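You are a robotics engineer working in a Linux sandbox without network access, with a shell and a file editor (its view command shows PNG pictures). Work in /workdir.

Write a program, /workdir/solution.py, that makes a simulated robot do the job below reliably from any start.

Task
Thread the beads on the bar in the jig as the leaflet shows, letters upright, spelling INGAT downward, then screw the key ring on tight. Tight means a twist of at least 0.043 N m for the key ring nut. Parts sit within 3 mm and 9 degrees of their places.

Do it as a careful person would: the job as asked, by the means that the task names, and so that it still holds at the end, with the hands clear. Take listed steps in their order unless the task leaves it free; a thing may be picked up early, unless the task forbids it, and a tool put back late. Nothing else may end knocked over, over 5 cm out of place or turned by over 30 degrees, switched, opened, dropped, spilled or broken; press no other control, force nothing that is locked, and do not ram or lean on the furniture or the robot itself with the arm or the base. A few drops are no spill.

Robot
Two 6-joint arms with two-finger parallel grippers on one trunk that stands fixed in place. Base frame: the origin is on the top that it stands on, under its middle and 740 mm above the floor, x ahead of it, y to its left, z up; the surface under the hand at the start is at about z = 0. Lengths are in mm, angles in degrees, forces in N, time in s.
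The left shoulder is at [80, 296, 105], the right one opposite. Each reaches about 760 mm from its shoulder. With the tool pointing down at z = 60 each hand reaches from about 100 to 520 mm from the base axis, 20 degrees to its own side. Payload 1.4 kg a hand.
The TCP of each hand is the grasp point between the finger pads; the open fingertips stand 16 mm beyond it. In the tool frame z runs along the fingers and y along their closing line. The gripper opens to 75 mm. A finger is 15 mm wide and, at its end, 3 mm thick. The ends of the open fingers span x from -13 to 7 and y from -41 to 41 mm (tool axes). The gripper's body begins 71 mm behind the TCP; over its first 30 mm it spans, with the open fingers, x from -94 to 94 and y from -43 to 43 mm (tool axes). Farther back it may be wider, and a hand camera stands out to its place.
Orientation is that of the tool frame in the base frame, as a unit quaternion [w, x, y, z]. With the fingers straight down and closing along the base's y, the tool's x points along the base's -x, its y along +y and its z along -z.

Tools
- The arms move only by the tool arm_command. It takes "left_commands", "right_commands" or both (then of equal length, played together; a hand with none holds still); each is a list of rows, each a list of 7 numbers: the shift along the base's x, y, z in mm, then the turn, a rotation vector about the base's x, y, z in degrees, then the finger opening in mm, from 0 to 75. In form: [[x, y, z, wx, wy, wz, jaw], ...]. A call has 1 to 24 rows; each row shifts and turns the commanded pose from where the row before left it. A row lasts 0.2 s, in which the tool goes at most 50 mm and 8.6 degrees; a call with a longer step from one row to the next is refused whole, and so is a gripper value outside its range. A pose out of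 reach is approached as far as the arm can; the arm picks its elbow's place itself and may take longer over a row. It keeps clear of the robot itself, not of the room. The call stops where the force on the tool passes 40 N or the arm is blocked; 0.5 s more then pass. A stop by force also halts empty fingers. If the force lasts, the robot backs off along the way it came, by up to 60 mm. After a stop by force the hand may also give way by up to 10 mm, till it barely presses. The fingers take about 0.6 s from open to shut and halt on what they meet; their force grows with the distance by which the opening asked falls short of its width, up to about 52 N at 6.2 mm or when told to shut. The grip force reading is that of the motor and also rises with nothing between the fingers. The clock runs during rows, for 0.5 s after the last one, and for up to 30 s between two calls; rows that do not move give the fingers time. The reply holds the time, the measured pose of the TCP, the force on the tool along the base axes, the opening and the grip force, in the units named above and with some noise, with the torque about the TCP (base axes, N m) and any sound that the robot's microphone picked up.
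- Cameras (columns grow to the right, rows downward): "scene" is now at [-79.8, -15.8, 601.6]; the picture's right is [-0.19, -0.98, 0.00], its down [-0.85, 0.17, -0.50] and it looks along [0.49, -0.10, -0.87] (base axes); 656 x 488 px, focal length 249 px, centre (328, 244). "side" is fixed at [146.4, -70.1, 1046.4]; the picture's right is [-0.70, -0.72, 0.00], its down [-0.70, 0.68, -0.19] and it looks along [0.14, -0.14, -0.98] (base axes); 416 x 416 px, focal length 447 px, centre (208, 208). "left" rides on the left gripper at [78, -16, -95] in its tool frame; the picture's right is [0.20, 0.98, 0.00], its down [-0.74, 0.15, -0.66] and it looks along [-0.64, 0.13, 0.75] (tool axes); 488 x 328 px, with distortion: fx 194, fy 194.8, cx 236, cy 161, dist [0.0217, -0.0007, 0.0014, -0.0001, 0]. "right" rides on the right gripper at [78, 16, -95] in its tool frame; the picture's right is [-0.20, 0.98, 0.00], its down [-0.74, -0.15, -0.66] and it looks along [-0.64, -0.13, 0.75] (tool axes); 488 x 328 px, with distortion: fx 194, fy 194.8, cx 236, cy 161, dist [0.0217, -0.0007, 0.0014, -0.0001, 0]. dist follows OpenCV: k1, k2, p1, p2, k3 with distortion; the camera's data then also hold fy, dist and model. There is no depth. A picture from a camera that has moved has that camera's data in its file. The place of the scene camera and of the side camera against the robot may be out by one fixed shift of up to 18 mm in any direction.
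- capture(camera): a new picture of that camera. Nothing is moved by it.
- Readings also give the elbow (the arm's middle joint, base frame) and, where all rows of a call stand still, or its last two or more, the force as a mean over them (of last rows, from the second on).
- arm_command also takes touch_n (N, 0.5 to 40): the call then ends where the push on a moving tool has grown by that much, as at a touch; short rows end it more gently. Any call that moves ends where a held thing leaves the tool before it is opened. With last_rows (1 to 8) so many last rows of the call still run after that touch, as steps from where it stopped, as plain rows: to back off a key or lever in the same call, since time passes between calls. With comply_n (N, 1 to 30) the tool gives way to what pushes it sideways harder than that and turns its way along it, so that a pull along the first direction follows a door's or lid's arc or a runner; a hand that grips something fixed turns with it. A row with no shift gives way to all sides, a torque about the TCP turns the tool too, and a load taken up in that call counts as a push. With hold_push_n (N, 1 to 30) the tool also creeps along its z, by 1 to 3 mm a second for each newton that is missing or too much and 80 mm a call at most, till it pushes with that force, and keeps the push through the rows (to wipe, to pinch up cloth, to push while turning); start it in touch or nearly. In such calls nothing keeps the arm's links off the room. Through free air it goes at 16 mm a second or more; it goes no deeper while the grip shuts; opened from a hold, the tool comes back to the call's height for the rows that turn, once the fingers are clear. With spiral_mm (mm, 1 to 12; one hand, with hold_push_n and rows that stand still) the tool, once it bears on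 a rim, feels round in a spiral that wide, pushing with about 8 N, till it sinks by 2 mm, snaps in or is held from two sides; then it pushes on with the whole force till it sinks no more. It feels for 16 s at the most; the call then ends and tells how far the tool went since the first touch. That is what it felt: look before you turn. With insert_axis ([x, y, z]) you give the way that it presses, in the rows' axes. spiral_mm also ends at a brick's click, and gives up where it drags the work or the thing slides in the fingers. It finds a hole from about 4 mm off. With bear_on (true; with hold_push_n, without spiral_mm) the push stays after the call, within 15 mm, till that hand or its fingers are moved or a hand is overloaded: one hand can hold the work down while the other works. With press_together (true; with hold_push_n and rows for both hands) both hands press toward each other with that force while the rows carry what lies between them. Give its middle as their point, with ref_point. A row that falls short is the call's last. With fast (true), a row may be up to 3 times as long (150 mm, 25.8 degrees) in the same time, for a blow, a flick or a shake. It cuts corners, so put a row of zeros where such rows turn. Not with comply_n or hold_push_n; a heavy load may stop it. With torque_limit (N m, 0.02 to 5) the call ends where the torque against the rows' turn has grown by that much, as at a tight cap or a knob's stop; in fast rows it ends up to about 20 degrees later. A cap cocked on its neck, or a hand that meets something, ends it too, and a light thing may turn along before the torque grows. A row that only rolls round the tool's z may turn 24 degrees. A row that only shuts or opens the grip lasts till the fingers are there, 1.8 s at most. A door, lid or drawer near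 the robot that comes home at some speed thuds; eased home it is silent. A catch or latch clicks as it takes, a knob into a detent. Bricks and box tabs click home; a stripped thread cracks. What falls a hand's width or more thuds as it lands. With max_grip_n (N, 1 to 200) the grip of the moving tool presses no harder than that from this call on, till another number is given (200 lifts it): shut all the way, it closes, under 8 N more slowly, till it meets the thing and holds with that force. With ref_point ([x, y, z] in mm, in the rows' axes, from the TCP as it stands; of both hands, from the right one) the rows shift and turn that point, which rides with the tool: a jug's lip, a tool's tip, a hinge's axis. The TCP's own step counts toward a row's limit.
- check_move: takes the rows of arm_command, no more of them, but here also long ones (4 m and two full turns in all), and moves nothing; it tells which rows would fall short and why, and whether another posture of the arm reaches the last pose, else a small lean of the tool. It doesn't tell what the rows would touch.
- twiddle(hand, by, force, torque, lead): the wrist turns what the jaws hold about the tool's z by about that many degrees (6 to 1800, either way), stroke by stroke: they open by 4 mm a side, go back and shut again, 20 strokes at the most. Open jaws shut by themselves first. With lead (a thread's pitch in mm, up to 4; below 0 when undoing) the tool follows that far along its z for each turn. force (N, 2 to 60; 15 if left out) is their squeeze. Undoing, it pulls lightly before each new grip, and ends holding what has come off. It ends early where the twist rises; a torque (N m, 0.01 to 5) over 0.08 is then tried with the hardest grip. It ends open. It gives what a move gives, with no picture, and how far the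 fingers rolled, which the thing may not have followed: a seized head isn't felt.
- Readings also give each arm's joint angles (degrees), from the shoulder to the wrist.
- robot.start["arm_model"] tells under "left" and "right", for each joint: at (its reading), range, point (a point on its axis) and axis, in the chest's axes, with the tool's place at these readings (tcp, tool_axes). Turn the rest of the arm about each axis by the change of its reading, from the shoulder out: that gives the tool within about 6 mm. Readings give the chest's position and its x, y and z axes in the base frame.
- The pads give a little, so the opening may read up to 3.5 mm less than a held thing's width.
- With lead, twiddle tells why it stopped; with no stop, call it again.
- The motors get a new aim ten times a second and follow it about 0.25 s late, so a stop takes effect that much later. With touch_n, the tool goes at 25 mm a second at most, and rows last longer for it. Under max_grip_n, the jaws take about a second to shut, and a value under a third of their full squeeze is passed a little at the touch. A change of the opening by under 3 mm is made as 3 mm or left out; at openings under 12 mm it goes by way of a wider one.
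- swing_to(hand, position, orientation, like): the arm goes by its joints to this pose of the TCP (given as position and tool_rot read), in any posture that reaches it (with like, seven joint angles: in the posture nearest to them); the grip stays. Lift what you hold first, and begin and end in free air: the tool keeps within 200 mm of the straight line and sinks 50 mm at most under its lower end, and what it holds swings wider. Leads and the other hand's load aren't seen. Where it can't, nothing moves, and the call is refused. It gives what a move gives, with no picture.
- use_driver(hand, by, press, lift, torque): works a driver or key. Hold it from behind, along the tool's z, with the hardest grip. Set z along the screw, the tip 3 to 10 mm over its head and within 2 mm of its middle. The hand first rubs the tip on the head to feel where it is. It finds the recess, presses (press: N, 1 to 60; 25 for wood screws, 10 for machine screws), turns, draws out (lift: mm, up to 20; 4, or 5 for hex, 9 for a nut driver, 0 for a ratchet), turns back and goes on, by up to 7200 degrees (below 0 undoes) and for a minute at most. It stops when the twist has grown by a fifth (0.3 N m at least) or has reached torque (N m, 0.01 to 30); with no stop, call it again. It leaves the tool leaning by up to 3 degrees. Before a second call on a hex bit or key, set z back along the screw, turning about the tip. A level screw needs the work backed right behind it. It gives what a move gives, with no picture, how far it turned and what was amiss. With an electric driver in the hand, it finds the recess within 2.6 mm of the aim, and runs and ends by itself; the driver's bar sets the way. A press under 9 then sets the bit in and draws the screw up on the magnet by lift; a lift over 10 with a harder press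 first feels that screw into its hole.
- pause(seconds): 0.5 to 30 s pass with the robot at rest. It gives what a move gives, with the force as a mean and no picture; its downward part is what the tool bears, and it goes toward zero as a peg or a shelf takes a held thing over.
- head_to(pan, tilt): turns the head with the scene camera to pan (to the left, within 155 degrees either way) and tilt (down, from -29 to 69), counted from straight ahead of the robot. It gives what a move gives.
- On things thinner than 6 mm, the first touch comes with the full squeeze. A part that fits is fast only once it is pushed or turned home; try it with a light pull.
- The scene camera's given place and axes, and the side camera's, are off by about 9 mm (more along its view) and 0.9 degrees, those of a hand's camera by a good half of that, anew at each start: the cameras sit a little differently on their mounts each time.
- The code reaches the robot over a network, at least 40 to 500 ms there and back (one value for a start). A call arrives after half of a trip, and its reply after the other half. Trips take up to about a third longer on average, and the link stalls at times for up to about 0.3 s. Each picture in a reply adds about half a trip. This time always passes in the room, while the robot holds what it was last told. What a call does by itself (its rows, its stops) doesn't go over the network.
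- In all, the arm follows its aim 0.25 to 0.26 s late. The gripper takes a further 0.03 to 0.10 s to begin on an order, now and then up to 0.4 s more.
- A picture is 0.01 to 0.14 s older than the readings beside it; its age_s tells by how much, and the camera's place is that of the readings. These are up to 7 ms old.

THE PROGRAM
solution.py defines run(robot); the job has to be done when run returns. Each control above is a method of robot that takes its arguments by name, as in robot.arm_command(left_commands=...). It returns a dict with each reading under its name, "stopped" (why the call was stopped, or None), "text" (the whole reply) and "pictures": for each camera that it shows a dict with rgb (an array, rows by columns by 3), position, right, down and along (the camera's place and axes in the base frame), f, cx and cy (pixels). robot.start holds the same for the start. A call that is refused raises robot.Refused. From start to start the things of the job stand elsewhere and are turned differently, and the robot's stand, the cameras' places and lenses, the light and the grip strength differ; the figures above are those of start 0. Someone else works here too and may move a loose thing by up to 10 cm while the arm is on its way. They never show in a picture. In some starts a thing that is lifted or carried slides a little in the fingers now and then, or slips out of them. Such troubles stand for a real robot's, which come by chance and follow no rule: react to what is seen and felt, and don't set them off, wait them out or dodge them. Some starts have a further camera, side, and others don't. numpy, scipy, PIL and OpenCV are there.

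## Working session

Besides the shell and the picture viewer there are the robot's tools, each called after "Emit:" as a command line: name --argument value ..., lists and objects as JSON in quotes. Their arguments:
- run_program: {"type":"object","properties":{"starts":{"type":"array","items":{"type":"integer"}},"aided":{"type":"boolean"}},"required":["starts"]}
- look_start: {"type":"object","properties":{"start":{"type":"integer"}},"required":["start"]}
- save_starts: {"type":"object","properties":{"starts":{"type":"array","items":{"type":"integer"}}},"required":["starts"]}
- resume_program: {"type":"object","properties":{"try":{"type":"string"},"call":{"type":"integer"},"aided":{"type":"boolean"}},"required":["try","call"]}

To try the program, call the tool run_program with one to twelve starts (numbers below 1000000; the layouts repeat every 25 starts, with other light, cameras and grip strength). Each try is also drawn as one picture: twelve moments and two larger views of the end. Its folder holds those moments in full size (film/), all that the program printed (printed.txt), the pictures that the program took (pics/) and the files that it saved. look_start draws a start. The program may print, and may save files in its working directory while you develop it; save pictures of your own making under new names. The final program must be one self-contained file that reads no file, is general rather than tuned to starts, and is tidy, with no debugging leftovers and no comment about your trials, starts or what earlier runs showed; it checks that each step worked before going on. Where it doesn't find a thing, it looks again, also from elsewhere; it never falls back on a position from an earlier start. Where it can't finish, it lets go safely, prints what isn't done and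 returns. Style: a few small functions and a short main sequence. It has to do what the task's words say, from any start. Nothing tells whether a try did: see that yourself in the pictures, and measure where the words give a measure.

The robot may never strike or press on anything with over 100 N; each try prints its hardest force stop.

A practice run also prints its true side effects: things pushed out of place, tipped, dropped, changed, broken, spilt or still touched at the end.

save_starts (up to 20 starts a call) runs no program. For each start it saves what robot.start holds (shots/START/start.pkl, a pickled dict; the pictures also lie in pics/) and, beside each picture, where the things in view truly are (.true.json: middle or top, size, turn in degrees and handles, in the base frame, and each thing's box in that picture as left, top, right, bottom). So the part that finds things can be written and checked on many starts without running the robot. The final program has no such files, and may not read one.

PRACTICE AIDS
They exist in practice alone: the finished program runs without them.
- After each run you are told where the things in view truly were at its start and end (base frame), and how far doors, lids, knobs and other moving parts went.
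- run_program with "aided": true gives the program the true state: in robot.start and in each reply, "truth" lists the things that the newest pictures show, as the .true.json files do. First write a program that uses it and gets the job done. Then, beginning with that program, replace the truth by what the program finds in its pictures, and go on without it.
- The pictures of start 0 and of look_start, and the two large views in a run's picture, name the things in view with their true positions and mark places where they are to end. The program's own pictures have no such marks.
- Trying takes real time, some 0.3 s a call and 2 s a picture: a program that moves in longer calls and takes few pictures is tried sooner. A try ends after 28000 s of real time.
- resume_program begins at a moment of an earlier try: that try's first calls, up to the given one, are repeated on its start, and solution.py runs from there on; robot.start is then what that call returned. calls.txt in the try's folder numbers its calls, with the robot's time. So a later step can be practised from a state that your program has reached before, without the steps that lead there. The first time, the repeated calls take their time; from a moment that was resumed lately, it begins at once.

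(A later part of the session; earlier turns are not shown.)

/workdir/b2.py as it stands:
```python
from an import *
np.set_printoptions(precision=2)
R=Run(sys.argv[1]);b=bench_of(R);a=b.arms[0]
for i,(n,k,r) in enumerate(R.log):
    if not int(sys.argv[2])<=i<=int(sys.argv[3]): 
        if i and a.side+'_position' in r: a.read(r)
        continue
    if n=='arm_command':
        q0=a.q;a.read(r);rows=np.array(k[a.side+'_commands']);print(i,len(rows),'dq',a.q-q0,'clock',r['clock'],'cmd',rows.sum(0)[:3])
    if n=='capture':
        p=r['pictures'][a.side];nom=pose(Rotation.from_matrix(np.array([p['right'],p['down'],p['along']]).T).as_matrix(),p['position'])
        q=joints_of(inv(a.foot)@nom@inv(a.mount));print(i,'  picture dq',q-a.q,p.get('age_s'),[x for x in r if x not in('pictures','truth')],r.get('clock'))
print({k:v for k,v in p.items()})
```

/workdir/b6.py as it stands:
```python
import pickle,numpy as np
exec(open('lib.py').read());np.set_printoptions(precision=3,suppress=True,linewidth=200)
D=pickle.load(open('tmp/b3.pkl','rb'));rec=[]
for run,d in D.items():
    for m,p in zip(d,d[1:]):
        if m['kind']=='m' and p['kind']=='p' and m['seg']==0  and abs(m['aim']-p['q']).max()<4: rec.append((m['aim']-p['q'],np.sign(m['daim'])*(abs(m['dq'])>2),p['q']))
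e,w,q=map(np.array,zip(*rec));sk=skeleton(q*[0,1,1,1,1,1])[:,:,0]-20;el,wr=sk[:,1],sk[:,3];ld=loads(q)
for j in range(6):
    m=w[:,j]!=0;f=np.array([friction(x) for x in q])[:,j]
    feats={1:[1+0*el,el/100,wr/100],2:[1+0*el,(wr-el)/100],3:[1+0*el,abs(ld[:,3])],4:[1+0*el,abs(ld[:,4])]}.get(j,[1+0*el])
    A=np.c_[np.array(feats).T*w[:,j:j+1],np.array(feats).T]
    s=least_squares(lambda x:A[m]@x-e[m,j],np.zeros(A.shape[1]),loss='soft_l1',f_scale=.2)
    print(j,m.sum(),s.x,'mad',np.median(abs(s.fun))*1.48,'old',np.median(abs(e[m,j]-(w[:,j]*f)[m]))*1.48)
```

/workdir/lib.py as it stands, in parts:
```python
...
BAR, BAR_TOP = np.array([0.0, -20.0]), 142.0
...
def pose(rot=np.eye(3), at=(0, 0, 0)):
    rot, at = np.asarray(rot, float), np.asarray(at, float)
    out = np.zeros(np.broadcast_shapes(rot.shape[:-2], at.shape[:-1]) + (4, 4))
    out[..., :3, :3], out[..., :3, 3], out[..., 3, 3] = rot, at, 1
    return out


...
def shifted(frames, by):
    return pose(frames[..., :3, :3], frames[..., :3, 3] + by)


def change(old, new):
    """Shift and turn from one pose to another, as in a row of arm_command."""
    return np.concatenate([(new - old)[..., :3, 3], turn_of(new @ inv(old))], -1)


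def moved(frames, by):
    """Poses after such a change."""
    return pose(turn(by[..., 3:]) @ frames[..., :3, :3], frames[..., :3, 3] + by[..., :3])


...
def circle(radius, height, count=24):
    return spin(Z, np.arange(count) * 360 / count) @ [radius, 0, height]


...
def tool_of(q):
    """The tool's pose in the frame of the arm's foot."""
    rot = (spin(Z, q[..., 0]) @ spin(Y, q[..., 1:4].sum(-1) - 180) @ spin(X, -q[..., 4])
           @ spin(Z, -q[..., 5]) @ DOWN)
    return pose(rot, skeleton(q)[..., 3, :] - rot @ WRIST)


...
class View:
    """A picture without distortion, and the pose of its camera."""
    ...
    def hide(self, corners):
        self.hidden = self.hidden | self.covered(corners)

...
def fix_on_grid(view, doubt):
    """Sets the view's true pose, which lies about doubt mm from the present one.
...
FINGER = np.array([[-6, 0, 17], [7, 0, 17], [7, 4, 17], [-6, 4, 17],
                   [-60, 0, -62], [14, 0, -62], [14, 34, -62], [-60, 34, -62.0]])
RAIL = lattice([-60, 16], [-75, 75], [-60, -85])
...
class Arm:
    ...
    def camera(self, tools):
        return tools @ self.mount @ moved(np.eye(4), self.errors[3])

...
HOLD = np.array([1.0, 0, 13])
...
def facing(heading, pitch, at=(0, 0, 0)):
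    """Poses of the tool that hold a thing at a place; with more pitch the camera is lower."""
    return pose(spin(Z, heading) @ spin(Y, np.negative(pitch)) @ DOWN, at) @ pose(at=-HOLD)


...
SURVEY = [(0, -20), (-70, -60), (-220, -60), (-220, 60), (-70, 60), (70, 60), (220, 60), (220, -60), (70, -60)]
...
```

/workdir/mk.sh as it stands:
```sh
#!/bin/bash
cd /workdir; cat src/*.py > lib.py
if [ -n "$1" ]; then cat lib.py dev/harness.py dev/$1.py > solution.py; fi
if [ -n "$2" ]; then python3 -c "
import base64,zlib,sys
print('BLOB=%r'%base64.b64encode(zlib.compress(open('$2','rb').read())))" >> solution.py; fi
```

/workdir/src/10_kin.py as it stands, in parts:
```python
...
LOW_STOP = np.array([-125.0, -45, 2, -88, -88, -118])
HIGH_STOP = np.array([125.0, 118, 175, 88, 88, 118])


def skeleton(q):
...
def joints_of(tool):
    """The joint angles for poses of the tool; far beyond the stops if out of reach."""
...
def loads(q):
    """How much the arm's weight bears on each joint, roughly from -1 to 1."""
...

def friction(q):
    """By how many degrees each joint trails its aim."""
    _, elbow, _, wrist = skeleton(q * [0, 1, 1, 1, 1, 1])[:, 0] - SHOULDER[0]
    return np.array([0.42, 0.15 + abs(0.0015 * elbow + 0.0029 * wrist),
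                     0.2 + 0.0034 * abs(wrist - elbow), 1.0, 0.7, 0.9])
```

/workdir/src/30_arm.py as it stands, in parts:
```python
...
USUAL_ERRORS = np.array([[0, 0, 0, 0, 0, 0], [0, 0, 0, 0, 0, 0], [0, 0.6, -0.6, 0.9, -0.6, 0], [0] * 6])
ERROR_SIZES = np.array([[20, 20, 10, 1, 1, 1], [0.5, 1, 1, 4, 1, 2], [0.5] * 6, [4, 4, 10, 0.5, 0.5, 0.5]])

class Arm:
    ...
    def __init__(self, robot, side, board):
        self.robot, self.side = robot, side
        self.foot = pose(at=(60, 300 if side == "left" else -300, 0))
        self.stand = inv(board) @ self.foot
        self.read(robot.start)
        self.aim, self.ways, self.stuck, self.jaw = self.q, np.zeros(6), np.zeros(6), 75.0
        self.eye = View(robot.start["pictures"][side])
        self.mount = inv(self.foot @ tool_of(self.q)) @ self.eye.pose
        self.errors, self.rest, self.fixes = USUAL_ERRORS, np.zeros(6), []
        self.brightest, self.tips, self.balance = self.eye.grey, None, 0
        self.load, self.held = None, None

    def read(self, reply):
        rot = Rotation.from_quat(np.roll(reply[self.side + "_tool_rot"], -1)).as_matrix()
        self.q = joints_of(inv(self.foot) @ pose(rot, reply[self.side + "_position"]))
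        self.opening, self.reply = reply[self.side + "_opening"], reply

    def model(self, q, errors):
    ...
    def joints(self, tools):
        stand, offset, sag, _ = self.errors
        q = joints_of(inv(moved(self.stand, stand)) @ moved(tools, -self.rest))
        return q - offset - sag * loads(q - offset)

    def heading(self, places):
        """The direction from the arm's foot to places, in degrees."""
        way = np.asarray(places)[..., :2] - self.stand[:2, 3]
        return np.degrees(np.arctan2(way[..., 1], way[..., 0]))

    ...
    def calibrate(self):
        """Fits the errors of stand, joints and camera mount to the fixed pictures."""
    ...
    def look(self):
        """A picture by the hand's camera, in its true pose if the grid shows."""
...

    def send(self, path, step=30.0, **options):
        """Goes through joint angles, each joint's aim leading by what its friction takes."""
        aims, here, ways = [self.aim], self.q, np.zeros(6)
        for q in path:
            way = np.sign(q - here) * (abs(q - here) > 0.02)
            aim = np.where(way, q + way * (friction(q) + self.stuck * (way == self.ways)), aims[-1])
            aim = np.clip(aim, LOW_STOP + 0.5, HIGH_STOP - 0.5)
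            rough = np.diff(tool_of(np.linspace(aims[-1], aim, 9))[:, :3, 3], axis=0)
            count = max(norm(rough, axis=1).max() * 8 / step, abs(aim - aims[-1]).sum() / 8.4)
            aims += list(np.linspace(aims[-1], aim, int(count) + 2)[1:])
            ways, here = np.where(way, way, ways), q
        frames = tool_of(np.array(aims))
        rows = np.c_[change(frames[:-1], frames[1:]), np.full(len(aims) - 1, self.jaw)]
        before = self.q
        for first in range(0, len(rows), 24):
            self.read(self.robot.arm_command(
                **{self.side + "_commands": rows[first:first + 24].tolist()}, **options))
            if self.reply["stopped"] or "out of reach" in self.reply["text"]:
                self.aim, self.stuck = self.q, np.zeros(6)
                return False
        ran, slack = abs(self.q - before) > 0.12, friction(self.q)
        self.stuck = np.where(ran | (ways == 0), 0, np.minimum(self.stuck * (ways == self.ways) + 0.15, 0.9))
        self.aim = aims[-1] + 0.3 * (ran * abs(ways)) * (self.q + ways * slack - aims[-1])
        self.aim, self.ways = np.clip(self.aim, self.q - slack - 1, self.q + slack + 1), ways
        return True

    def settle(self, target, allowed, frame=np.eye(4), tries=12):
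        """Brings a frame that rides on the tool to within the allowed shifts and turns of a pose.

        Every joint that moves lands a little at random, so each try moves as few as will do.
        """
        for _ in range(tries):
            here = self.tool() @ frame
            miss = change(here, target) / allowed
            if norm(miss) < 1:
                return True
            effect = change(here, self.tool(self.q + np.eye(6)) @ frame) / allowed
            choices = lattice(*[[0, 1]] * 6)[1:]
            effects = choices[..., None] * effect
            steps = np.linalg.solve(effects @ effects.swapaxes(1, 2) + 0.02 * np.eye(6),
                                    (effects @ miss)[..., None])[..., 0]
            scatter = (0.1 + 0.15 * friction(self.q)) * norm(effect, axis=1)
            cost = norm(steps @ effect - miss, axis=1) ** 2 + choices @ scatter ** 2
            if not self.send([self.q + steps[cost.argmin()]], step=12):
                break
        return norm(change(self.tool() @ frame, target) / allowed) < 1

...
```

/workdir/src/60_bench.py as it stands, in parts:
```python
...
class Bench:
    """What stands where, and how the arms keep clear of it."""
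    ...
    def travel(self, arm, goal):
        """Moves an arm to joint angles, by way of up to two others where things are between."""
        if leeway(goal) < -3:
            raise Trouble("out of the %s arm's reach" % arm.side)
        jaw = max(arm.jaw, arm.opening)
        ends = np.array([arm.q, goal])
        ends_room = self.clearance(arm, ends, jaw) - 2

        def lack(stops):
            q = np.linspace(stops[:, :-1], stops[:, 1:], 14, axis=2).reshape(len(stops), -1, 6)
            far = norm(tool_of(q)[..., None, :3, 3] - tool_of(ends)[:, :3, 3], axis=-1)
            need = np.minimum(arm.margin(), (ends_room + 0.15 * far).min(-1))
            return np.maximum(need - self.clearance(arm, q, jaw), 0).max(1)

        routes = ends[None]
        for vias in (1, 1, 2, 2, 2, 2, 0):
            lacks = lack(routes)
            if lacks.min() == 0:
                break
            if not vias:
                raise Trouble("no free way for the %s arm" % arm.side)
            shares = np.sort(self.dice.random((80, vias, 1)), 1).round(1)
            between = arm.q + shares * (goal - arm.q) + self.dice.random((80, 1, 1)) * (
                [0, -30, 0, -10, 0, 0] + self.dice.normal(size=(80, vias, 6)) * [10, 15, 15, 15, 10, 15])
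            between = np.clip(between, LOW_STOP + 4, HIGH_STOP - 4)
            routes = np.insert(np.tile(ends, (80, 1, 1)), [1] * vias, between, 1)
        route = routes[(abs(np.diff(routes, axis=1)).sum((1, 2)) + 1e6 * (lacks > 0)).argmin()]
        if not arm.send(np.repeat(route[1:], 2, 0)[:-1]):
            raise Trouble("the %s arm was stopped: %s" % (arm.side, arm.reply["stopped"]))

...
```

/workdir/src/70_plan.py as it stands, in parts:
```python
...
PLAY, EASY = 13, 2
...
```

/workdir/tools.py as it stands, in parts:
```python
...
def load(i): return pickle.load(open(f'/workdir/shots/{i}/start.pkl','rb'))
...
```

```bash
cd /workdir; cat >> b6.py <<'E'
print()
tcp=tool_of(q*[0,1,1,1,1,1])[:,0,3]-20;fe=sk[:,2];one=1+0*el
def tr(j,feats,offs):
    m=w[:,j]!=0;A=np.c_[np.array(feats).T*w[:,j:j+1],np.array(offs).T]
    s=least_squares(lambda x:A[m]@x-e[m,j],np.zeros(A.shape[1]),loss='soft_l1',f_scale=.2);print(j,s.x,'mad',(np.median(abs(s.fun))*1.48).round(3))
for F in([one,el/100,wr/100],[one,el/100,fe/100,wr/100,tcp/100],[one,wr/100],[one,tcp/100],[one,ld[:,1]]): tr(1,F,[one]);tr(1,F,F)
for F in([one],[one,(wr-el)/100],[one,(tcp-el)/100]): tr(2,F,[one]);tr(2,F,F)
for F in([one],[one,abs(ld[:,3])],[one,abs(tcp-fe)/100]): tr(3,F,[one])
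print(np.percentile(wr,[5,50,95]),np.percentile(wr-el,[5,50,95]),np.percentile(ld[:,1],[5,50,95]))
E
python3 b6.py | tail -21
```

```text
1 [-0.325 -0.039  0.459 -0.178] mad 0.301
1 [-0.579 -0.1    0.554  0.595  0.146 -0.276] mad 0.281
1 [-0.129  0.049  0.076  0.194  0.115 -0.179] mad 0.302
1 [ 0.14   0.175  0.026  0.071  0.184  0.961  0.37  -1.436  1.511 -0.57 ] mad 0.275
1 [-0.226  0.42  -0.18 ] mad 0.303
1 [-0.319  0.455  0.225 -0.133] mad 0.274
1 [-0.135  0.397 -0.14 ] mad 0.319
1 [-0.257  0.44   0.313 -0.152] mad 0.311
1 [ 0.059  1.8   -0.183] mad 0.312
1 [-0.016  1.965  0.137 -0.578] mad 0.301
2 [ 1.005 -0.128] mad 0.337
2 [ 1.005 -0.128] mad 0.337
2 [ 0.8    0.081 -0.127] mad 0.336
2 [ 0.834  0.067  0.114 -0.095] mad 0.336
2 [ 0.895  0.045 -0.129] mad 0.335
2 [ 0.864  0.058 -0.033 -0.039] mad 0.334
3 [ 0.88  -0.048] mad 0.276
3 [ 0.788  0.554 -0.04 ] mad 0.271
3 [ 0.837  0.146 -0.045] mad 0.277
[204.255 304.155 452.492] [218.657 258.644 276.402] [0.327 0.566 0.846]
```

```bash
cd /workdir; python3 - <<'E'
import re
p='src/10_kin.py';s=open(p).read()
i=s.index('def friction(q):')
s=s[:i]+'''def friction(q):
    """By how many degrees each joint trails its aim."""
    return PLAY + [0.35, 0.1 + 1.7 * abs(loads(q)[1]), 0.95, 0.8, 0.75, 0.72]


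'''
s=s.replace('HIGH_STOP = np.array([125.0, 118, 175, 88, 88, 118])\n','HIGH_STOP = np.array([125.0, 118, 175, 88, 88, 118])\nPLAY = np.array([0.2, 0.08, 0.03, 0.07, 0.13, 0.12])\n')
open(p,'w').write(s)
for p in('src/70_plan.py','src/80_handle.py'):
    s=open(p).read().replace('PLAY','SPARE');open(p,'w').write(s)
p='src/30_arm.py';s=open(p).read()
s=s.replace('''        self.read(robot.start)
        self.aim, self.ways, self.stuck, self.jaw = self.q, np.zeros(6), np.zeros(6), 75.0
''','''        self.q = self.command = None
        self.read(robot.start)
        self.jaw, self.extra = 75.0, np.zeros((2, 6))
''')
s=s.replace('''        rot = Rotation.from_quat(np.roll(reply[self.side + "_tool_rot"], -1)).as_matrix()
        self.q = joints_of(inv(self.foot) @ pose(rot, reply[self.side + "_position"]))
        self.opening, self.reply = reply[self.side + "_opening"], reply
''','''        """Takes in the readings. The joints follow the motors within their play."""
        rot = Rotation.from_quat(np.roll(reply[self.side + "_tool_rot"], -1)).as_matrix()
        tool = inv(self.foot) @ pose(rot, reply[self.side + "_position"])
        motors = joints_of(tool)
        self.q = motors if self.q is None else np.clip(self.q, motors - PLAY, motors + PLAY)
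        self.opening = reply[self.side + "_opening"]
        self.stopped = reply.get("stopped") or "out of reach" in reply.get("text", "") and "out of reach"
        if self.stopped or self.command is None:
            self.command = tool
''')
i=s.index('    def send(self');j=s.index('    def settle(self')
s=s[:i]+'''    def play(self, aims, step=30.0, **options):
        """Commands the tool through joint angles, by so many mm a row; tells whether it got through."""
        rows, last = [], joints_of(self.command)
        for aim in np.clip(aims, LOW_STOP + 0.5, HIGH_STOP - 0.5):
            rough = np.diff(tool_of(np.linspace(last, aim, 9))[:, :3, 3], axis=0)
            count = max(norm(rough, axis=1).max() * 8 / step, abs(aim - last).sum() / 8.4)
            for frame in tool_of(np.linspace(last, aim, int(count) + 2)[1:]):
                row = np.round(change(self.command, frame) / ROW_UNITS) * ROW_UNITS
                self.command = moved(self.command, row)
                rows.append(row.tolist() + [self.jaw])
            last = aim
        for first in range(0, len(rows), 24):
            self.read(self.robot.arm_command(**{self.side + "_commands": rows[first:first + 24]}, **options))
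            if self.stopped:
                return False
        return True

    def send(self, path, step=30.0, **options):
        """Goes through joint angles. The aims lead by what friction takes, and relax at the end."""
        aims, here, ways = [], self.q, np.zeros(6)
        for q in path:
            ways, here = np.where(abs(q - here) > 0.02, np.sign(q - here), ways), q
            aims.append(q + ways * (friction(q) + np.where(ways > 0, *self.extra)))
        if not self.play(aims + [aims[-1]] * 3 + [here], step, **options):
            return False
        short = np.clip(ways * (here - self.q), -0.5, 0.5)
        self.extra = np.clip(self.extra + 0.7 * short * [ways > 0, ways < 0], -0.5, 0.7)
        return True

'''+s[j:]
s=s.replace('ERROR_SIZES =','ROW_UNITS = np.repeat([0.1, 0.01], 3)\nERROR_SIZES =')
open(p,'w').write(s)
p='src/60_bench.py';s=open(p).read().replace('arm.reply["stopped"]','arm.stopped');open(p,'w').write(s)
E
cat > dev/e13.py <<'E'
def main(robot):
    b=Bench(robot);a=b.arms[0];rng=np.random.default_rng(1);out=[]
    calibrate(b,a,SURVEY[:5]);tol=np.array([0.6,0.6,1.5,4,4,6]);H=pose(at=HOLD)
    for t in range(14):
        at=np.r_[BAR,175] if t%2 else np.r_[rng.uniform(-150,150),rng.uniform(-80,30),60]
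        if not t%2 and abs(at[0])<70: at[0]=80*np.sign(at[0])
        T=facing(a.heading(at)+rng.uniform(-30,30),25,at)
        try: b.travel(a,a.joints(T))
        except Trouble as e: continue
        e0=change(a.tool()@H,T@H)[:3];b.look(a);o=[]
        for dz in(0,-4,-10):
            n=len(robot.log);G=shifted(T,dz*Z)@H;errs=[]
            for k in range(10):
                if a.settle(G,tol,H,tries=0): break
                a.settle(G,tol,H,tries=1);errs.append(norm(change(a.tool()@H,G)[:2]))
            before=a.tool()@H;v=b.look(a);d=change(before,a.tool()@H)[:3]
            p=robot.log[-1][2]['pictures'][a.side];creep=norm((a.foot@tool_of(a.q)@a.mount)[:3,3]-p['position'])
            o.append((errs,d,v.fixed))
        out.append((e0,o))
    pickle.dump(out,open('settle.pkl','wb'))
    print('travel err',np.abs([o[0] for o in out]).mean(0),'tries',[[len(x[0]) for x in o[1]] for o in out])
    print('first err',np.mean([[x[0][0] if x[0] else 0 for x in o[1]] for o in out],0),'look',np.sqrt(np.mean([x[1]**2 for o in out for x in o[1] if x[2]],0)))
E
./mk.sh e13
```

```text
(no output)
```

Emit:
run_program --starts '[101,108]' --aided true

```text
start 101: the program ran to its end; ended at 551 s after 336 calls; force stops 0; side effects: none; picture: runs/022_start101/film.png
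truly, at the start (base frame, mm): red flower bead middle [195.0, 40.0, 15.0], turned 168.0 degrees; purple letter bead middle [359.0, 19.0, 15.0], turned 51.0 degrees; blue letter bead middle [108.0, -47.0, 15.0], turned 106.0 degrees; green letter bead middle [336.0, 88.0, 15.0], turned 99.0 degrees; yellow letter bead middle [367.0, 152.0, 15.0], turned -144.0 degrees; pink letter bead middle [547.0, 149.0, 15.0], turned -63.0 degrees; white round bead middle [227.0, 163.0, 8.0], turned 75.0 degrees; key ring nut middle [306.0, 200.0, 15.0], turned -169.0 degrees; orange letter bead middle [407.0, 88.0, 15.0], turned -138.0 degrees; teal letter bead middle [223.0, -88.0, 15.0], turned -145.0 degrees; charm bar middle [290.0, 71.0, 76.0], turned -135.0 degrees; bead board middle [304.0, 57.0, 15.0], turned -135.0 degrees; bead charm leaflet middle [554.0, -88.0, 133.0], turned -131.0 degrees
truly, at the end (base frame, mm): red flower bead middle [195.0, 40.0, 15.0], turned 168.0 degrees; purple letter bead middle [359.0, 19.0, 15.0], turned 51.0 degrees; blue letter bead middle [108.0, -47.0, 15.0], turned 106.0 degrees; green letter bead middle [336.0, 88.0, 15.0], turned 99.0 degrees; yellow letter bead middle [459.0, 123.0, 15.0], turned -139.0 degrees; pink letter bead middle [547.0, 149.0, 15.0], turned -63.0 degrees; white round bead middle [227.0, 163.0, 8.0], turned 75.0 degrees; key ring nut middle [307.0, 200.0, 15.0], turned -169.0 degrees; charm bar middle [290.0, 71.0, 76.0], turned -135.0 degrees; bead board middle [304.0, 57.0, 15.0], turned -135.0 degrees; orange letter bead middle [407.0, 88.0, 15.0], turned -138.0 degrees; teal letter bead middle [223.0, -88.0, 15.0], turned -145.0 degrees; bead charm leaflet middle [554.0, -88.0, 133.0], turned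 -131.0 degrees
travel err [0.88 1.15 1.1 ] tries [[3, 1, 10], [10, 7, 5], [10, 2, 6], [1, 2, 2], [2, 10, 10], [10, 10, 10], [5, 10, 10], [10, 5, 10], [1, 1, 4], [10, 1, 7], [2, 10, 4], [10, 10, 7], [0, 1, 10], [2, 3, 10]]
first err [0.72 0.49 0.67] look [0.32 0.26 0.4 ]

start 108: the program ran to its end; ended at 507 s after 329 calls; force stops 0; side effects: none; picture: runs/022_start108/film.png
truly, at the start (base frame, mm): red flower bead middle [289.0, -175.0, 15.0], turned 107.0 degrees; purple letter bead middle [397.0, -76.0, 15.0], turned -136.0 degrees; blue letter bead middle [459.0, -482.0, 7.0], turned -149.0 degrees; green letter bead middle [134.0, -36.0, 15.0], turned -87.0 degrees; yellow letter bead middle [255.0, -154.0, 15.0], turned 28.0 degrees; pink letter bead middle [229.0, -81.0, 15.0], turned 174.0 degrees; white round bead middle [389.0, -13.0, 7.0], turned 68.0 degrees; key ring nut middle [507.0, -419.0, 15.0], turned -98.0 degrees; charm bar middle [354.0, -205.0, 76.0], turned -45.0 degrees; teal letter bead middle [513.0, -272.0, 15.0], turned -55.0 degrees; bead board middle [368.0, -191.0, 15.0], turned -45.0 degrees; orange letter bead middle [336.0, -88.0, 15.0], turned -48.0 degrees; bead charm leaflet middle [523.0, 12.0, 133.0], turned -41.0 degrees
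truly, at the end (base frame, mm): red flower bead middle [289.0, -175.0, 15.0], turned 107.0 degrees; purple letter bead middle [397.0, -76.0, 15.0], turned -136.0 degrees; blue letter bead middle [459.0, -482.0, 7.0], turned -149.0 degrees; green letter bead middle [134.0, -36.0, 15.0], turned -87.0 degrees; yellow letter bead middle [255.0, -154.0, 15.0], turned 28.0 degrees; pink letter bead middle [229.0, -81.0, 15.0], turned 174.0 degrees; white round bead middle [389.0, -13.0, 7.0], turned 68.0 degrees; key ring nut middle [507.0, -419.0, 15.0], turned -98.0 degrees; charm bar middle [354.0, -205.0, 76.0], turned -45.0 degrees; bead board middle [368.0, -191.0, 15.0], turned -45.0 degrees; orange letter bead middle [336.0, -88.0, 15.0], turned -48.0 degrees; teal letter bead middle [513.0, -272.0, 15.0], turned -55.0 degrees; bead charm leaflet middle [523.0, 12.0, 133.0], turned -41.0 degrees
travel err [0.96 1.1  1.27] tries [[1, 2, 10], [1, 7, 10], [10, 1, 1], [1, 4, 2], [10, 3, 5], [4, 2, 10], [0, 3, 2], [4, 1, 10], [1, 10, 10], [2, 10, 10], [10, 2, 2], [10, 10, 10], [10, 10, 10], [5, 10, 10]]
first err [0.51 0.46 0.78] look [0.27 0.25 0.51]
```

```bash
cd /workdir; python3 - <<'E'
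import pickle,numpy as np
np.set_printoptions(precision=1,suppress=True,linewidth=200)
o=pickle.load(open('runs/022_start101/settle.pkl','rb'))
for x in o[:8]:
    for y in x[1]: print(np.array(y[0]))
E
python3 b2.py 022_start101 26 62 | cut -c1-120
```

```text
[0.6 0.6 0.1]
[0.4]
[0.5 0.2 0.3 0.2 0.4 0.3 0.2 0.2 0.2 0.3]
[0.3 0.3 0.3 0.3 0.3 0.4 0.3 0.4 0.4 0.4]
[0.9 0.6 0.6 0.7 0.8 0.6 0.4]
[0.4 0.7 0.7 0.9 0.4]
[0.7 0.6 0.6 0.6 0.6 0.6 0.6 0.6 0.6 0.6]
[0.1 0.3]
[0.9 1.  0.8 0.6 0.5 0.2]
[0.5]
[0.5 0.2]
[0.1 0.1]
[0.6 0.2]
[0.3 0.2 0.3 0.3 0.3 0.3 0.3 0.3 0.4 0.2]
[0.7 0.6 0.6 0.6 0.6 0.8 0.8 0.8 0.9 0.9]
[0.7 0.7 0.7 0.8 0.6 0.6 0.6 0.6 0.6 0.6]
[0.6 0.6 0.6 0.7 0.4 0.4 0.7 0.5 0.5 0.5]
[0.4 0.5 0.7 0.7 0.7 0.7 0.7 0.7 0.7 0.7]
[2.2 1.2 0.9 1.4 0.3]
[0.8 0.8 0.8 0.8 0.8 0.8 0.8 0.8 0.8 0.7]
[0.9 0.9 0.9 0.8 0.8 0.8 0.8 0.7 0.7 0.7]
[1.2 0.8 0.6 0.6 0.6 0.6 0.5 0.5 0.5 0.5]
[0.6 0.6 0.8 0.3 0.2]
[0.9 1.  0.9 1.  0.9 0.9 0.9 0.9 0.9 0.9]
26 5 dq [ 0.    0.    0.    0.    0.   -0.58] clock 49.7 cmd [ 0.  -0.3  0.2]
27 5 dq [0. 0. 0. 0. 0. 0.] clock 51.3 cmd [0. 0. 0.]
28 5 dq [ 0.    0.01 -0.03  0.05  0.    0.  ] clock 53.1 cmd [0. 0. 0.]
29 5 dq [ 0.    0.02 -0.01  0.02  0.04  0.05] clock 54.8 cmd [0. 0. 0.]
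30   picture dq [-0.04  0.21 -0.12  0.05  0.02  0.14] 0.024 ['stopped', 'text', 'taken'] None
31 24 dq [  6.56 -12.83 -13.9   25.99 -24.97 -57.31] clock 60.7 cmd [ 20.   89.6 122.5]
32   picture dq [ 0.36 -0.02 -0.05  0.11 -0.05 -0.08] 0.025 ['stopped', 'text', 'taken'] None
33 6 dq [ 0.    0.43 -0.1   0.05 -0.9  -5.24] clock 62.9 cmd [-0.8 -2.2 -1.2]
34 5 dq [ 0.    0.    0.    0.   -0.01 -0.01] clock 64.6 cmd [ 0.2 -0.1  0.1]
35 5 dq [ 0.    0.   -0.    0.   -0.   -0.01] clock 66.3 cmd [0. 0. 0.]
36 5 dq [ 0.    0.   -0.02  0.02  0.    0.  ] clock 68.0 cmd [0. 0. 0.]
37 5 dq [ 0.    0.02 -0.02  0.    0.    0.  ] clock 69.7 cmd [0.  0.  0.1]
38 5 dq [0.   0.   0.   0.   0.   0.13] clock 71.4 cmd [0.1 0.  0. ]
39 5 dq [ 0.   0.   0.   0.   0.  -0.3] clock 73.1 cmd [0. 0. 0.]
40 5 dq [ 0.    0.   -0.01  0.    0.    0.21] clock 74.8 cmd [0. 0. 0.]
41 5 dq [0. 0. 0. 0. 0. 0.] clock 76.5 cmd [0.  0.  0.1]
42 5 dq [ 0.    0.   -0.01  0.    0.    0.01] clock 78.3 cmd [0. 0. 0.]
43   picture dq [ 0.14  0.07  0.05  0.02 -0.05  0.18] 0.042 ['stopped', 'text', 'taken'] None
44 5 dq [0.   0.55 0.   0.02 0.69 2.03] clock 80.3 cmd [ 0.2  0.  -3.1]
45 5 dq [ 0.    0.07 -0.02  0.07  0.    0.88] clock 82.0 cmd [-0.4  0.2  0. ]
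46 5 dq [0.   0.   0.   0.   0.03 0.24] clock 83.7 cmd [-0.1  0.  -0.3]
47 5 dq [ 0.    0.    0.    0.    0.03 -0.12] clock 85.4 cmd [0. 0. 0.]
48 5 dq [0.   0.   0.02 0.   0.04 0.01] clock 87.1 cmd [-0.1  0.1 -0.1]
49 5 dq [ 0.    0.    0.    0.   -0.24 -1.19] clock 88.8 cmd [ 0.5 -0.2  0. ]
50 5 dq [0.   0.   0.   0.   0.   0.41] clock 90.5 cmd [-0.3  0.1  0. ]
51   picture dq [ 0.15  0.04  0.01 -0.02 -0.05  0.15] 0.022 ['stopped', 'text', 'taken'] None
52 5 dq [ 0.    0.67 -0.07  0.07  0.    1.29] clock 92.5 cmd [ 1.1 -0.1 -4.8]
53 5 dq [ 0.    0.34  0.05 -0.05  0.    0.01] clock 94.2 cmd [ 0.   0.  -0.1]
54 5 dq [ 0.    0.    0.04 -0.03  0.   -0.11] clock 95.9 cmd [ 0.1 -0.1 -0.4]
55 5 dq [ 0.    0.05 -0.04  0.   -0.    0.  ] clock 97.6 cmd [ 0.   0.  -0.1]
56 5 dq [ 0.    0.   -0.01  0.    0.73  2.3 ] clock 99.3 cmd [-0.5  0.2 -0.2]
57   picture dq [ 0.17  0.02  0.11 -0.05  0.02  0.18] 0.03 ['stopped', 'text', 'taken'] None
58 22 dq [ 14.49  -2.69  27.77 -27.24   2.03   4.86] clock 104.9 cmd [  45.2   66.2 -105.8]
59   picture dq [ 0.28 -0.13  0.13 -0.18  0.12  0.15] 0.043 ['stopped', 'text', 'taken'] None
60 5 dq [ 0.   -0.05  0.08 -0.74  0.    2.6 ] clock 106.9 cmd [ 0.5  0.2 -1.2]
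61 5 dq [ 0.   -0.    0.   -0.01  0.   -0.2 ] clock 108.6 cmd [-0.6  0.2 -0.2]
62 5 dq [ 0.    0.    0.    0.    0.   -0.04] clock 110.4 cmd [0. 0. 0.]
{'position': array([220.8, 145.3, 125. ]), 'right': array([ 0.04,  1.  , -0.08]), 'down': array([0.42, 0.05, 0.9 ]), 'al
```

```bash
cd /workdir; cat > dev/e14.py <<'E'
def main(robot):
    b=Bench(robot);a=b.arms[0];rng=np.random.default_rng(1);out=[]
    at=np.r_[BAR,215];q0=a.joints(facing(a.heading(at),25,at));b.travel(a,q0)
    for t in range(260):
        step=rng.choice([0.05,.1,.15,.2,.3,.5,.8],6)*np.where(rng.random(6)<0.5-0.15*(a.q-q0),1,-1)*(rng.random(6)<0.6)
        q=a.q;ex=a.extra.copy();a.send([q+step],step=12);out.append((step,a.q-q,ex,np.array(a.robot.log[-1][2][a.side+'_joint angles'])))
    pickle.dump(out,open('steps.pkl','wb'))
E
./mk.sh e14
```

```text
(no output)
```

Emit:
run_program --starts '[108]' --aided true

```text
start 108: the program ran to its end; ended at 444 s after 261 calls; force stops 0; side effects: none; picture: runs/023_start108/film.png
truly, at the start (base frame, mm): red flower bead middle [289.0, -175.0, 15.0], turned 107.0 degrees; purple letter bead middle [397.0, -76.0, 15.0], turned -136.0 degrees; blue letter bead middle [459.0, -482.0, 7.0], turned -149.0 degrees; green letter bead middle [134.0, -36.0, 15.0], turned -87.0 degrees; yellow letter bead middle [255.0, -154.0, 15.0], turned 28.0 degrees; pink letter bead middle [229.0, -81.0, 15.0], turned 174.0 degrees; white round bead middle [389.0, -13.0, 7.0], turned 68.0 degrees; key ring nut middle [507.0, -419.0, 15.0], turned -98.0 degrees; charm bar middle [354.0, -205.0, 76.0], turned -45.0 degrees; teal letter bead middle [513.0, -272.0, 15.0], turned -55.0 degrees; bead board middle [368.0, -191.0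, 15.0], turned -45.0 degrees; orange letter bead middle [336.0, -88.0, 15.0], turned -48.0 degrees; bead charm leaflet middle [523.0, 12.0, 133.0], turned -41.0 degrees
truly, at the end (base frame, mm): red flower bead middle [289.0, -175.0, 15.0], turned 107.0 degrees; purple letter bead middle [397.0, -76.0, 15.0], turned -136.0 degrees; blue letter bead middle [459.0, -482.0, 7.0], turned -149.0 degrees; green letter bead middle [134.0, -36.0, 15.0], turned -87.0 degrees; yellow letter bead middle [255.0, -154.0, 15.0], turned 28.0 degrees; pink letter bead middle [229.0, -81.0, 15.0], turned 174.0 degrees; white round bead middle [389.0, -13.0, 7.0], turned 68.0 degrees; key ring nut middle [507.0, -419.0, 15.0], turned -98.0 degrees; charm bar middle [354.0, -205.0, 76.0], turned -45.0 degrees; bead board middle [368.0, -191.0, 15.0], turned -45.0 degrees; orange letter bead middle [336.0, -88.0, 15.0], turned -48.0 degrees; teal letter bead middle [513.0, -272.0, 15.0], turned -55.0 degrees; bead charm leaflet middle [523.0, 12.0, 133.0], turned -41.0 degrees
```

```bash
cd /workdir; cat > b7.py <<'E'
import pickle,numpy as np,cv2,sys
np.set_printoptions(precision=2,suppress=True,linewidth=200)
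o=pickle.load(open(f'runs/{sys.argv[1]}/steps.pkl','rb'));S,D,E,J=map(np.array,zip(*o))
for j in range(6):
    print(j,'still sd',D[S[:,j]==0,j].std().round(2),' '.join('%.2f:%.2f±%.2f'%(s,(D*np.sign(S))[m,j].mean(),(D*np.sign(S))[m,j].std()) for s in(.05,.1,.15,.2,.3,.5,.8) for m in[np.isclose(abs(S[:,j]),s)]),'extra',E[:,:,j].mean(0),E[:,:,j].std(0))
im=np.full((500,1500,3),255,np.uint8)
for j in range(6):
    x0=j*250+20;cv2.line(im,(x0,400),(x0+200,400-240),(0,0,255));cv2.line(im,(x0,400),(x0+200,400),(0,0,0))
    last=0
    for s,d in zip(S[:,j],D[:,j]):
        if s: cv2.circle(im,(int(x0+abs(s)*250+np.random.randn()*2),int(400-d*np.sign(s)*300)),2,(200,0,0) if np.sign(s)==last else (0,160,0),-1);last=np.sign(s)
cv2.imwrite('tmp/m.png',im)
E
python3 b7.py 023_start108
```

```text
0 still sd 0.04 0.05:0.07±0.10 0.10:0.10±0.12 0.15:0.13±0.14 0.20:0.19±0.12 0.30:0.28±0.13 0.50:0.48±0.12 0.80:0.79±0.14 extra [0.37 0.37] [0.12 0.1 ]
1 still sd 0.04 0.05:0.12±0.14 0.10:0.08±0.12 0.15:0.16±0.19 0.20:0.12±0.14 0.30:0.23±0.24 0.50:0.45±0.24 0.80:0.94±0.27 extra [-0.07  0.12] [0.12 0.14]
2 still sd 0.08 0.05:0.12±0.14 0.10:0.11±0.12 0.15:0.18±0.24 0.20:0.18±0.21 0.30:0.29±0.21 0.50:0.41±0.30 0.80:0.80±0.35 extra [-0.17  0.21] [0.16 0.21]
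3 still sd 0.04 0.05:0.08±0.09 0.10:0.16±0.13 0.15:0.18±0.17 0.20:0.23±0.20 0.30:0.28±0.18 0.50:0.45±0.25 0.80:0.72±0.20 extra [0.   0.11] [0.15 0.15]
4 still sd 0.04 0.05:0.09±0.13 0.10:0.15±0.13 0.15:0.11±0.13 0.20:0.19±0.16 0.30:0.27±0.14 0.50:0.51±0.14 0.80:0.74±0.15 extra [0.16 0.27] [0.11 0.1 ]
5 still sd 0.03 0.05:0.10±0.12 0.10:0.10±0.11 0.15:0.18±0.14 0.20:0.17±0.14 0.30:0.32±0.17 0.50:0.51±0.15 0.80:0.70±0.17 extra [-0.05  0.1 ] [0.11 0.11]
```

View /workdir/tmp/m.png

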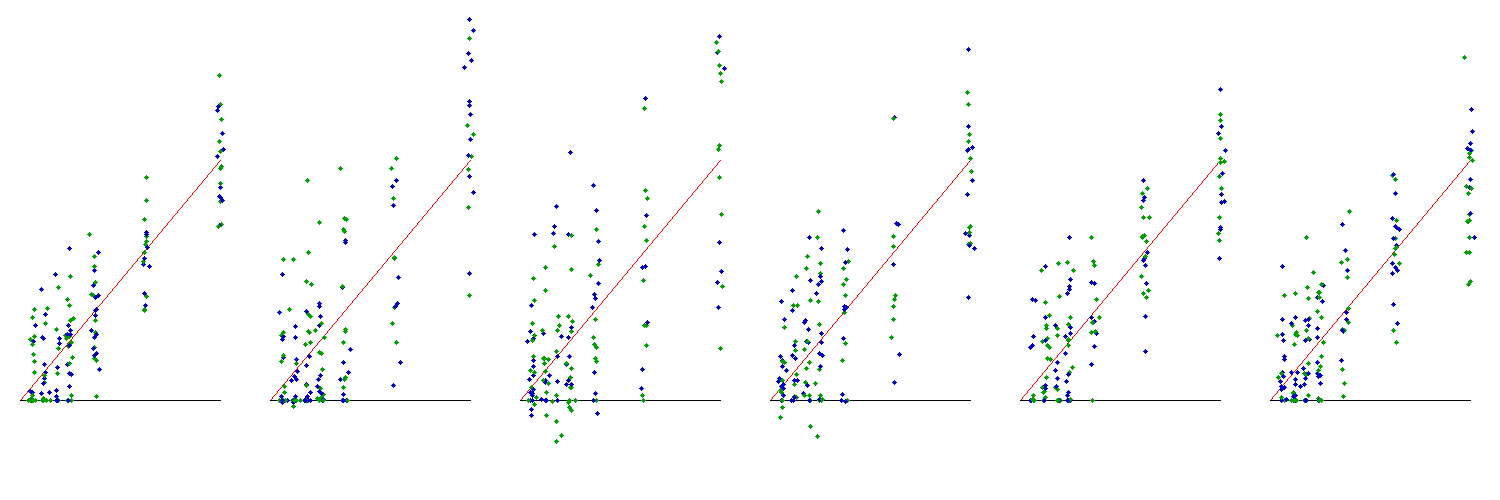

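```bash
cd /workdir; cat > dev/e15.py <<'E'
def main(robot):
    b=Bench(robot);a=b.arms[0];rng=np.random.default_rng(1);out=[]
    calibrate(b,a,SURVEY[:5])
    at=np.r_[BAR,175];q0=a.joints(facing(a.heading(at),15,at));b.travel(a,q0)
    def snap():
        r=a.reply=robot.log[-1][2];m=joints_of(inv(a.foot)@pose(Rotation.from_quat(np.roll(r[a.side+'_tool_rot'],-1)).as_matrix(),r[a.side+'_position']))
        v=View(robot.capture(camera=a.side)['pictures'][a.side]);v.pose=a.camera(np.eye(4));v.hide(RAIL)
        for sign in (1, -1): v.hide((FINGER + Y * a.opening / 2) * [1, sign, 1])
        v.pose=a.camera(a.tool());fix_on_grid(v,3);keep=a.rest;a.rest=np.zeros(6);t=a.joints(v.pose@inv(a.camera(np.eye(4))));a.rest=keep
        return m,t
    for t in range(16):
        way=np.where(rng.random(6)<0.5-0.2*(a.q-q0),1,-1);goal=a.q+way*0.7
        a.play([goal+way*friction(goal)]*4);s1=snap();a.play([goal]*2);s2=snap();out.append((way,goal,s1,s2))
    pickle.dump(out,open('relax.pkl','wb'))
    W=np.array([o[0] for o in out]);G=np.array([o[1] for o in out]);M1,T1,M2,T2=[np.array([o[i][j] for o in out]) for i in(2,3) for j in(0,1)]
    print('motor short',((G-M1)*W).mean(0),'motor back',((M1-M2)*W).mean(0),'true back',((T1-T2)*W).mean(0))
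    for M,T in((M1,T1),(M2,T2)): D=M-T;print('play',np.array([(D[W[:,j]>0,j].mean()-D[W[:,j]<0,j].mean())/2 for j in range(6)]))
E
./mk.sh e15
```

```text
(no output)
```

Emit:
run_program --starts '[108]' --aided true

```text
start 108: the program ran to its end; ended at 72 s after 76 calls; force stops 0; side effects: none; picture: runs/024_start108/film.png
truly, at the start (base frame, mm): red flower bead middle [289.0, -175.0, 15.0], turned 107.0 degrees; purple letter bead middle [397.0, -76.0, 15.0], turned -136.0 degrees; blue letter bead middle [459.0, -482.0, 7.0], turned -149.0 degrees; green letter bead middle [134.0, -36.0, 15.0], turned -87.0 degrees; yellow letter bead middle [255.0, -154.0, 15.0], turned 28.0 degrees; pink letter bead middle [229.0, -81.0, 15.0], turned 174.0 degrees; white round bead middle [389.0, -13.0, 7.0], turned 68.0 degrees; key ring nut middle [507.0, -419.0, 15.0], turned -98.0 degrees; charm bar middle [354.0, -205.0, 76.0], turned -45.0 degrees; teal letter bead middle [513.0, -272.0, 15.0], turned -55.0 degrees; bead board middle [368.0, -191.0, 15.0], turned -45.0 degrees; orange letter bead middle [336.0, -88.0, 15.0], turned -48.0 degrees; bead charm leaflet middle [523.0, 12.0, 133.0], turned -41.0 degrees
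truly, at the end (base frame, mm): red flower bead middle [289.0, -175.0, 15.0], turned 107.0 degrees; purple letter bead middle [397.0, -76.0, 15.0], turned -136.0 degrees; blue letter bead middle [459.0, -482.0, 7.0], turned -149.0 degrees; green letter bead middle [134.0, -36.0, 15.0], turned -87.0 degrees; yellow letter bead middle [255.0, -154.0, 15.0], turned 28.0 degrees; pink letter bead middle [229.0, -81.0, 15.0], turned 174.0 degrees; white round bead middle [389.0, -13.0, 7.0], turned 68.0 degrees; key ring nut middle [507.0, -419.0, 15.0], turned -98.0 degrees; charm bar middle [354.0, -205.0, 76.0], turned -45.0 degrees; bead board middle [368.0, -191.0, 15.0], turned -45.0 degrees; orange letter bead middle [336.0, -88.0, 15.0], turned -48.0 degrees; teal letter bead middle [513.0, -272.0, 15.0], turned -55.0 degrees; bead charm leaflet middle [523.0, 12.0, 133.0], turned -41.0 degrees
motor short [-0.24  0.02 -0.07 -0.07  0.   -0.21] motor back [ 0.17  0.05 -0.04  0.01  0.12  0.06] true back [-0.    0.02  0.01 -0.02 -0.   -0.  ]
play [ 0.19  0.03 -0.03  0.02  0.14  0.07]
play [ 0.01  0.01  0.01 -0.01  0.02  0.  ]
```

```bash
cd /workdir; python3 - <<'E'
p='src/10_kin.py';s=open(p).read()
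s=s.replace('PLAY = np.array([0.2, 0.08, 0.03, 0.07, 0.13, 0.12])\n','').replace('PLAY + [0.35, 0.1 + 1.7 * abs(loads(q)[1]), 0.95, 0.8, 0.75, 0.72]','np.array([0.52, 0.2 + 1.7 * abs(loads(q)[1]), 0.95, 0.85, 0.95, 0.78])')
open(p,'w').write(s)
p='src/30_arm.py';s=open(p).read()
s=s.replace('''        """Takes in the readings. The joints follow the motors within their play."""
''','').replace('''        motors = joints_of(tool)
        self.q = motors if self.q is None else np.clip(self.q, motors - PLAY, motors + PLAY)
        self.opening = reply[self.side + "_opening"]
''','''        self.q, self.opening = joints_of(tool), reply[self.side + "_opening"]
''').replace('self.q = self.command = None','self.command = None')
s=s.replace('scatter = (0.1 + 0.15 * friction(self.q)) * norm(effect, axis=1)','scatter = 0.09 * norm(effect, axis=1)')
open(p,'w').write(s)
E
./mk.sh e13
```

```text
(no output)
```

Emit:
run_program --starts '[108]' --aided true

```text
start 108: the program ran to its end; ended at 307 s after 206 calls; force stops 0; side effects: none; picture: runs/025_start108/film.png
truly, at the start (base frame, mm): red flower bead middle [289.0, -175.0, 15.0], turned 107.0 degrees; purple letter bead middle [397.0, -76.0, 15.0], turned -136.0 degrees; blue letter bead middle [459.0, -482.0, 7.0], turned -149.0 degrees; green letter bead middle [134.0, -36.0, 15.0], turned -87.0 degrees; yellow letter bead middle [255.0, -154.0, 15.0], turned 28.0 degrees; pink letter bead middle [229.0, -81.0, 15.0], turned 174.0 degrees; white round bead middle [389.0, -13.0, 7.0], turned 68.0 degrees; key ring nut middle [507.0, -419.0, 15.0], turned -98.0 degrees; charm bar middle [354.0, -205.0, 76.0], turned -45.0 degrees; teal letter bead middle [513.0, -272.0, 15.0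], turned -55.0 degrees; bead board middle [368.0, -191.0, 15.0], turned -45.0 degrees; orange letter bead middle [336.0, -88.0, 15.0], turned -48.0 degrees; bead charm leaflet middle [523.0, 12.0, 133.0], turned -41.0 degrees
truly, at the end (base frame, mm): red flower bead middle [289.0, -175.0, 15.0], turned 107.0 degrees; purple letter bead middle [397.0, -76.0, 15.0], turned -136.0 degrees; blue letter bead middle [459.0, -482.0, 7.0], turned -149.0 degrees; green letter bead middle [134.0, -36.0, 15.0], turned -87.0 degrees; yellow letter bead middle [255.0, -154.0, 15.0], turned 28.0 degrees; pink letter bead middle [229.0, -81.0, 15.0], turned 174.0 degrees; white round bead middle [389.0, -13.0, 7.0], turned 68.0 degrees; key ring nut middle [507.0, -419.0, 15.0], turned -98.0 degrees; charm bar middle [354.0, -205.0, 76.0], turned -45.0 degrees; bead board middle [368.0, -191.0, 15.0], turned -45.0 degrees; orange letter bead middle [336.0, -88.0, 15.0], turned -48.0 degrees; teal letter bead middle [513.0, -272.0, 15.0], turned -55.0 degrees; bead charm leaflet middle [523.0, 12.0, 133.0], turned -41.0 degrees
travel err [0.91 1.19 1.15] tries [[3, 2, 4], [3, 3, 3], [2, 3, 3], [2, 4, 4], [5, 2, 1], [1, 7, 3], [2, 1, 3], [2, 2, 3], [2, 3, 3], [2, 4, 1], [0, 2, 7], [3, 7, 3], [2, 1, 3], [5, 2, 3]]
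first err [0.79 0.7  0.93] look [0.41 0.28 0.2 ]
```

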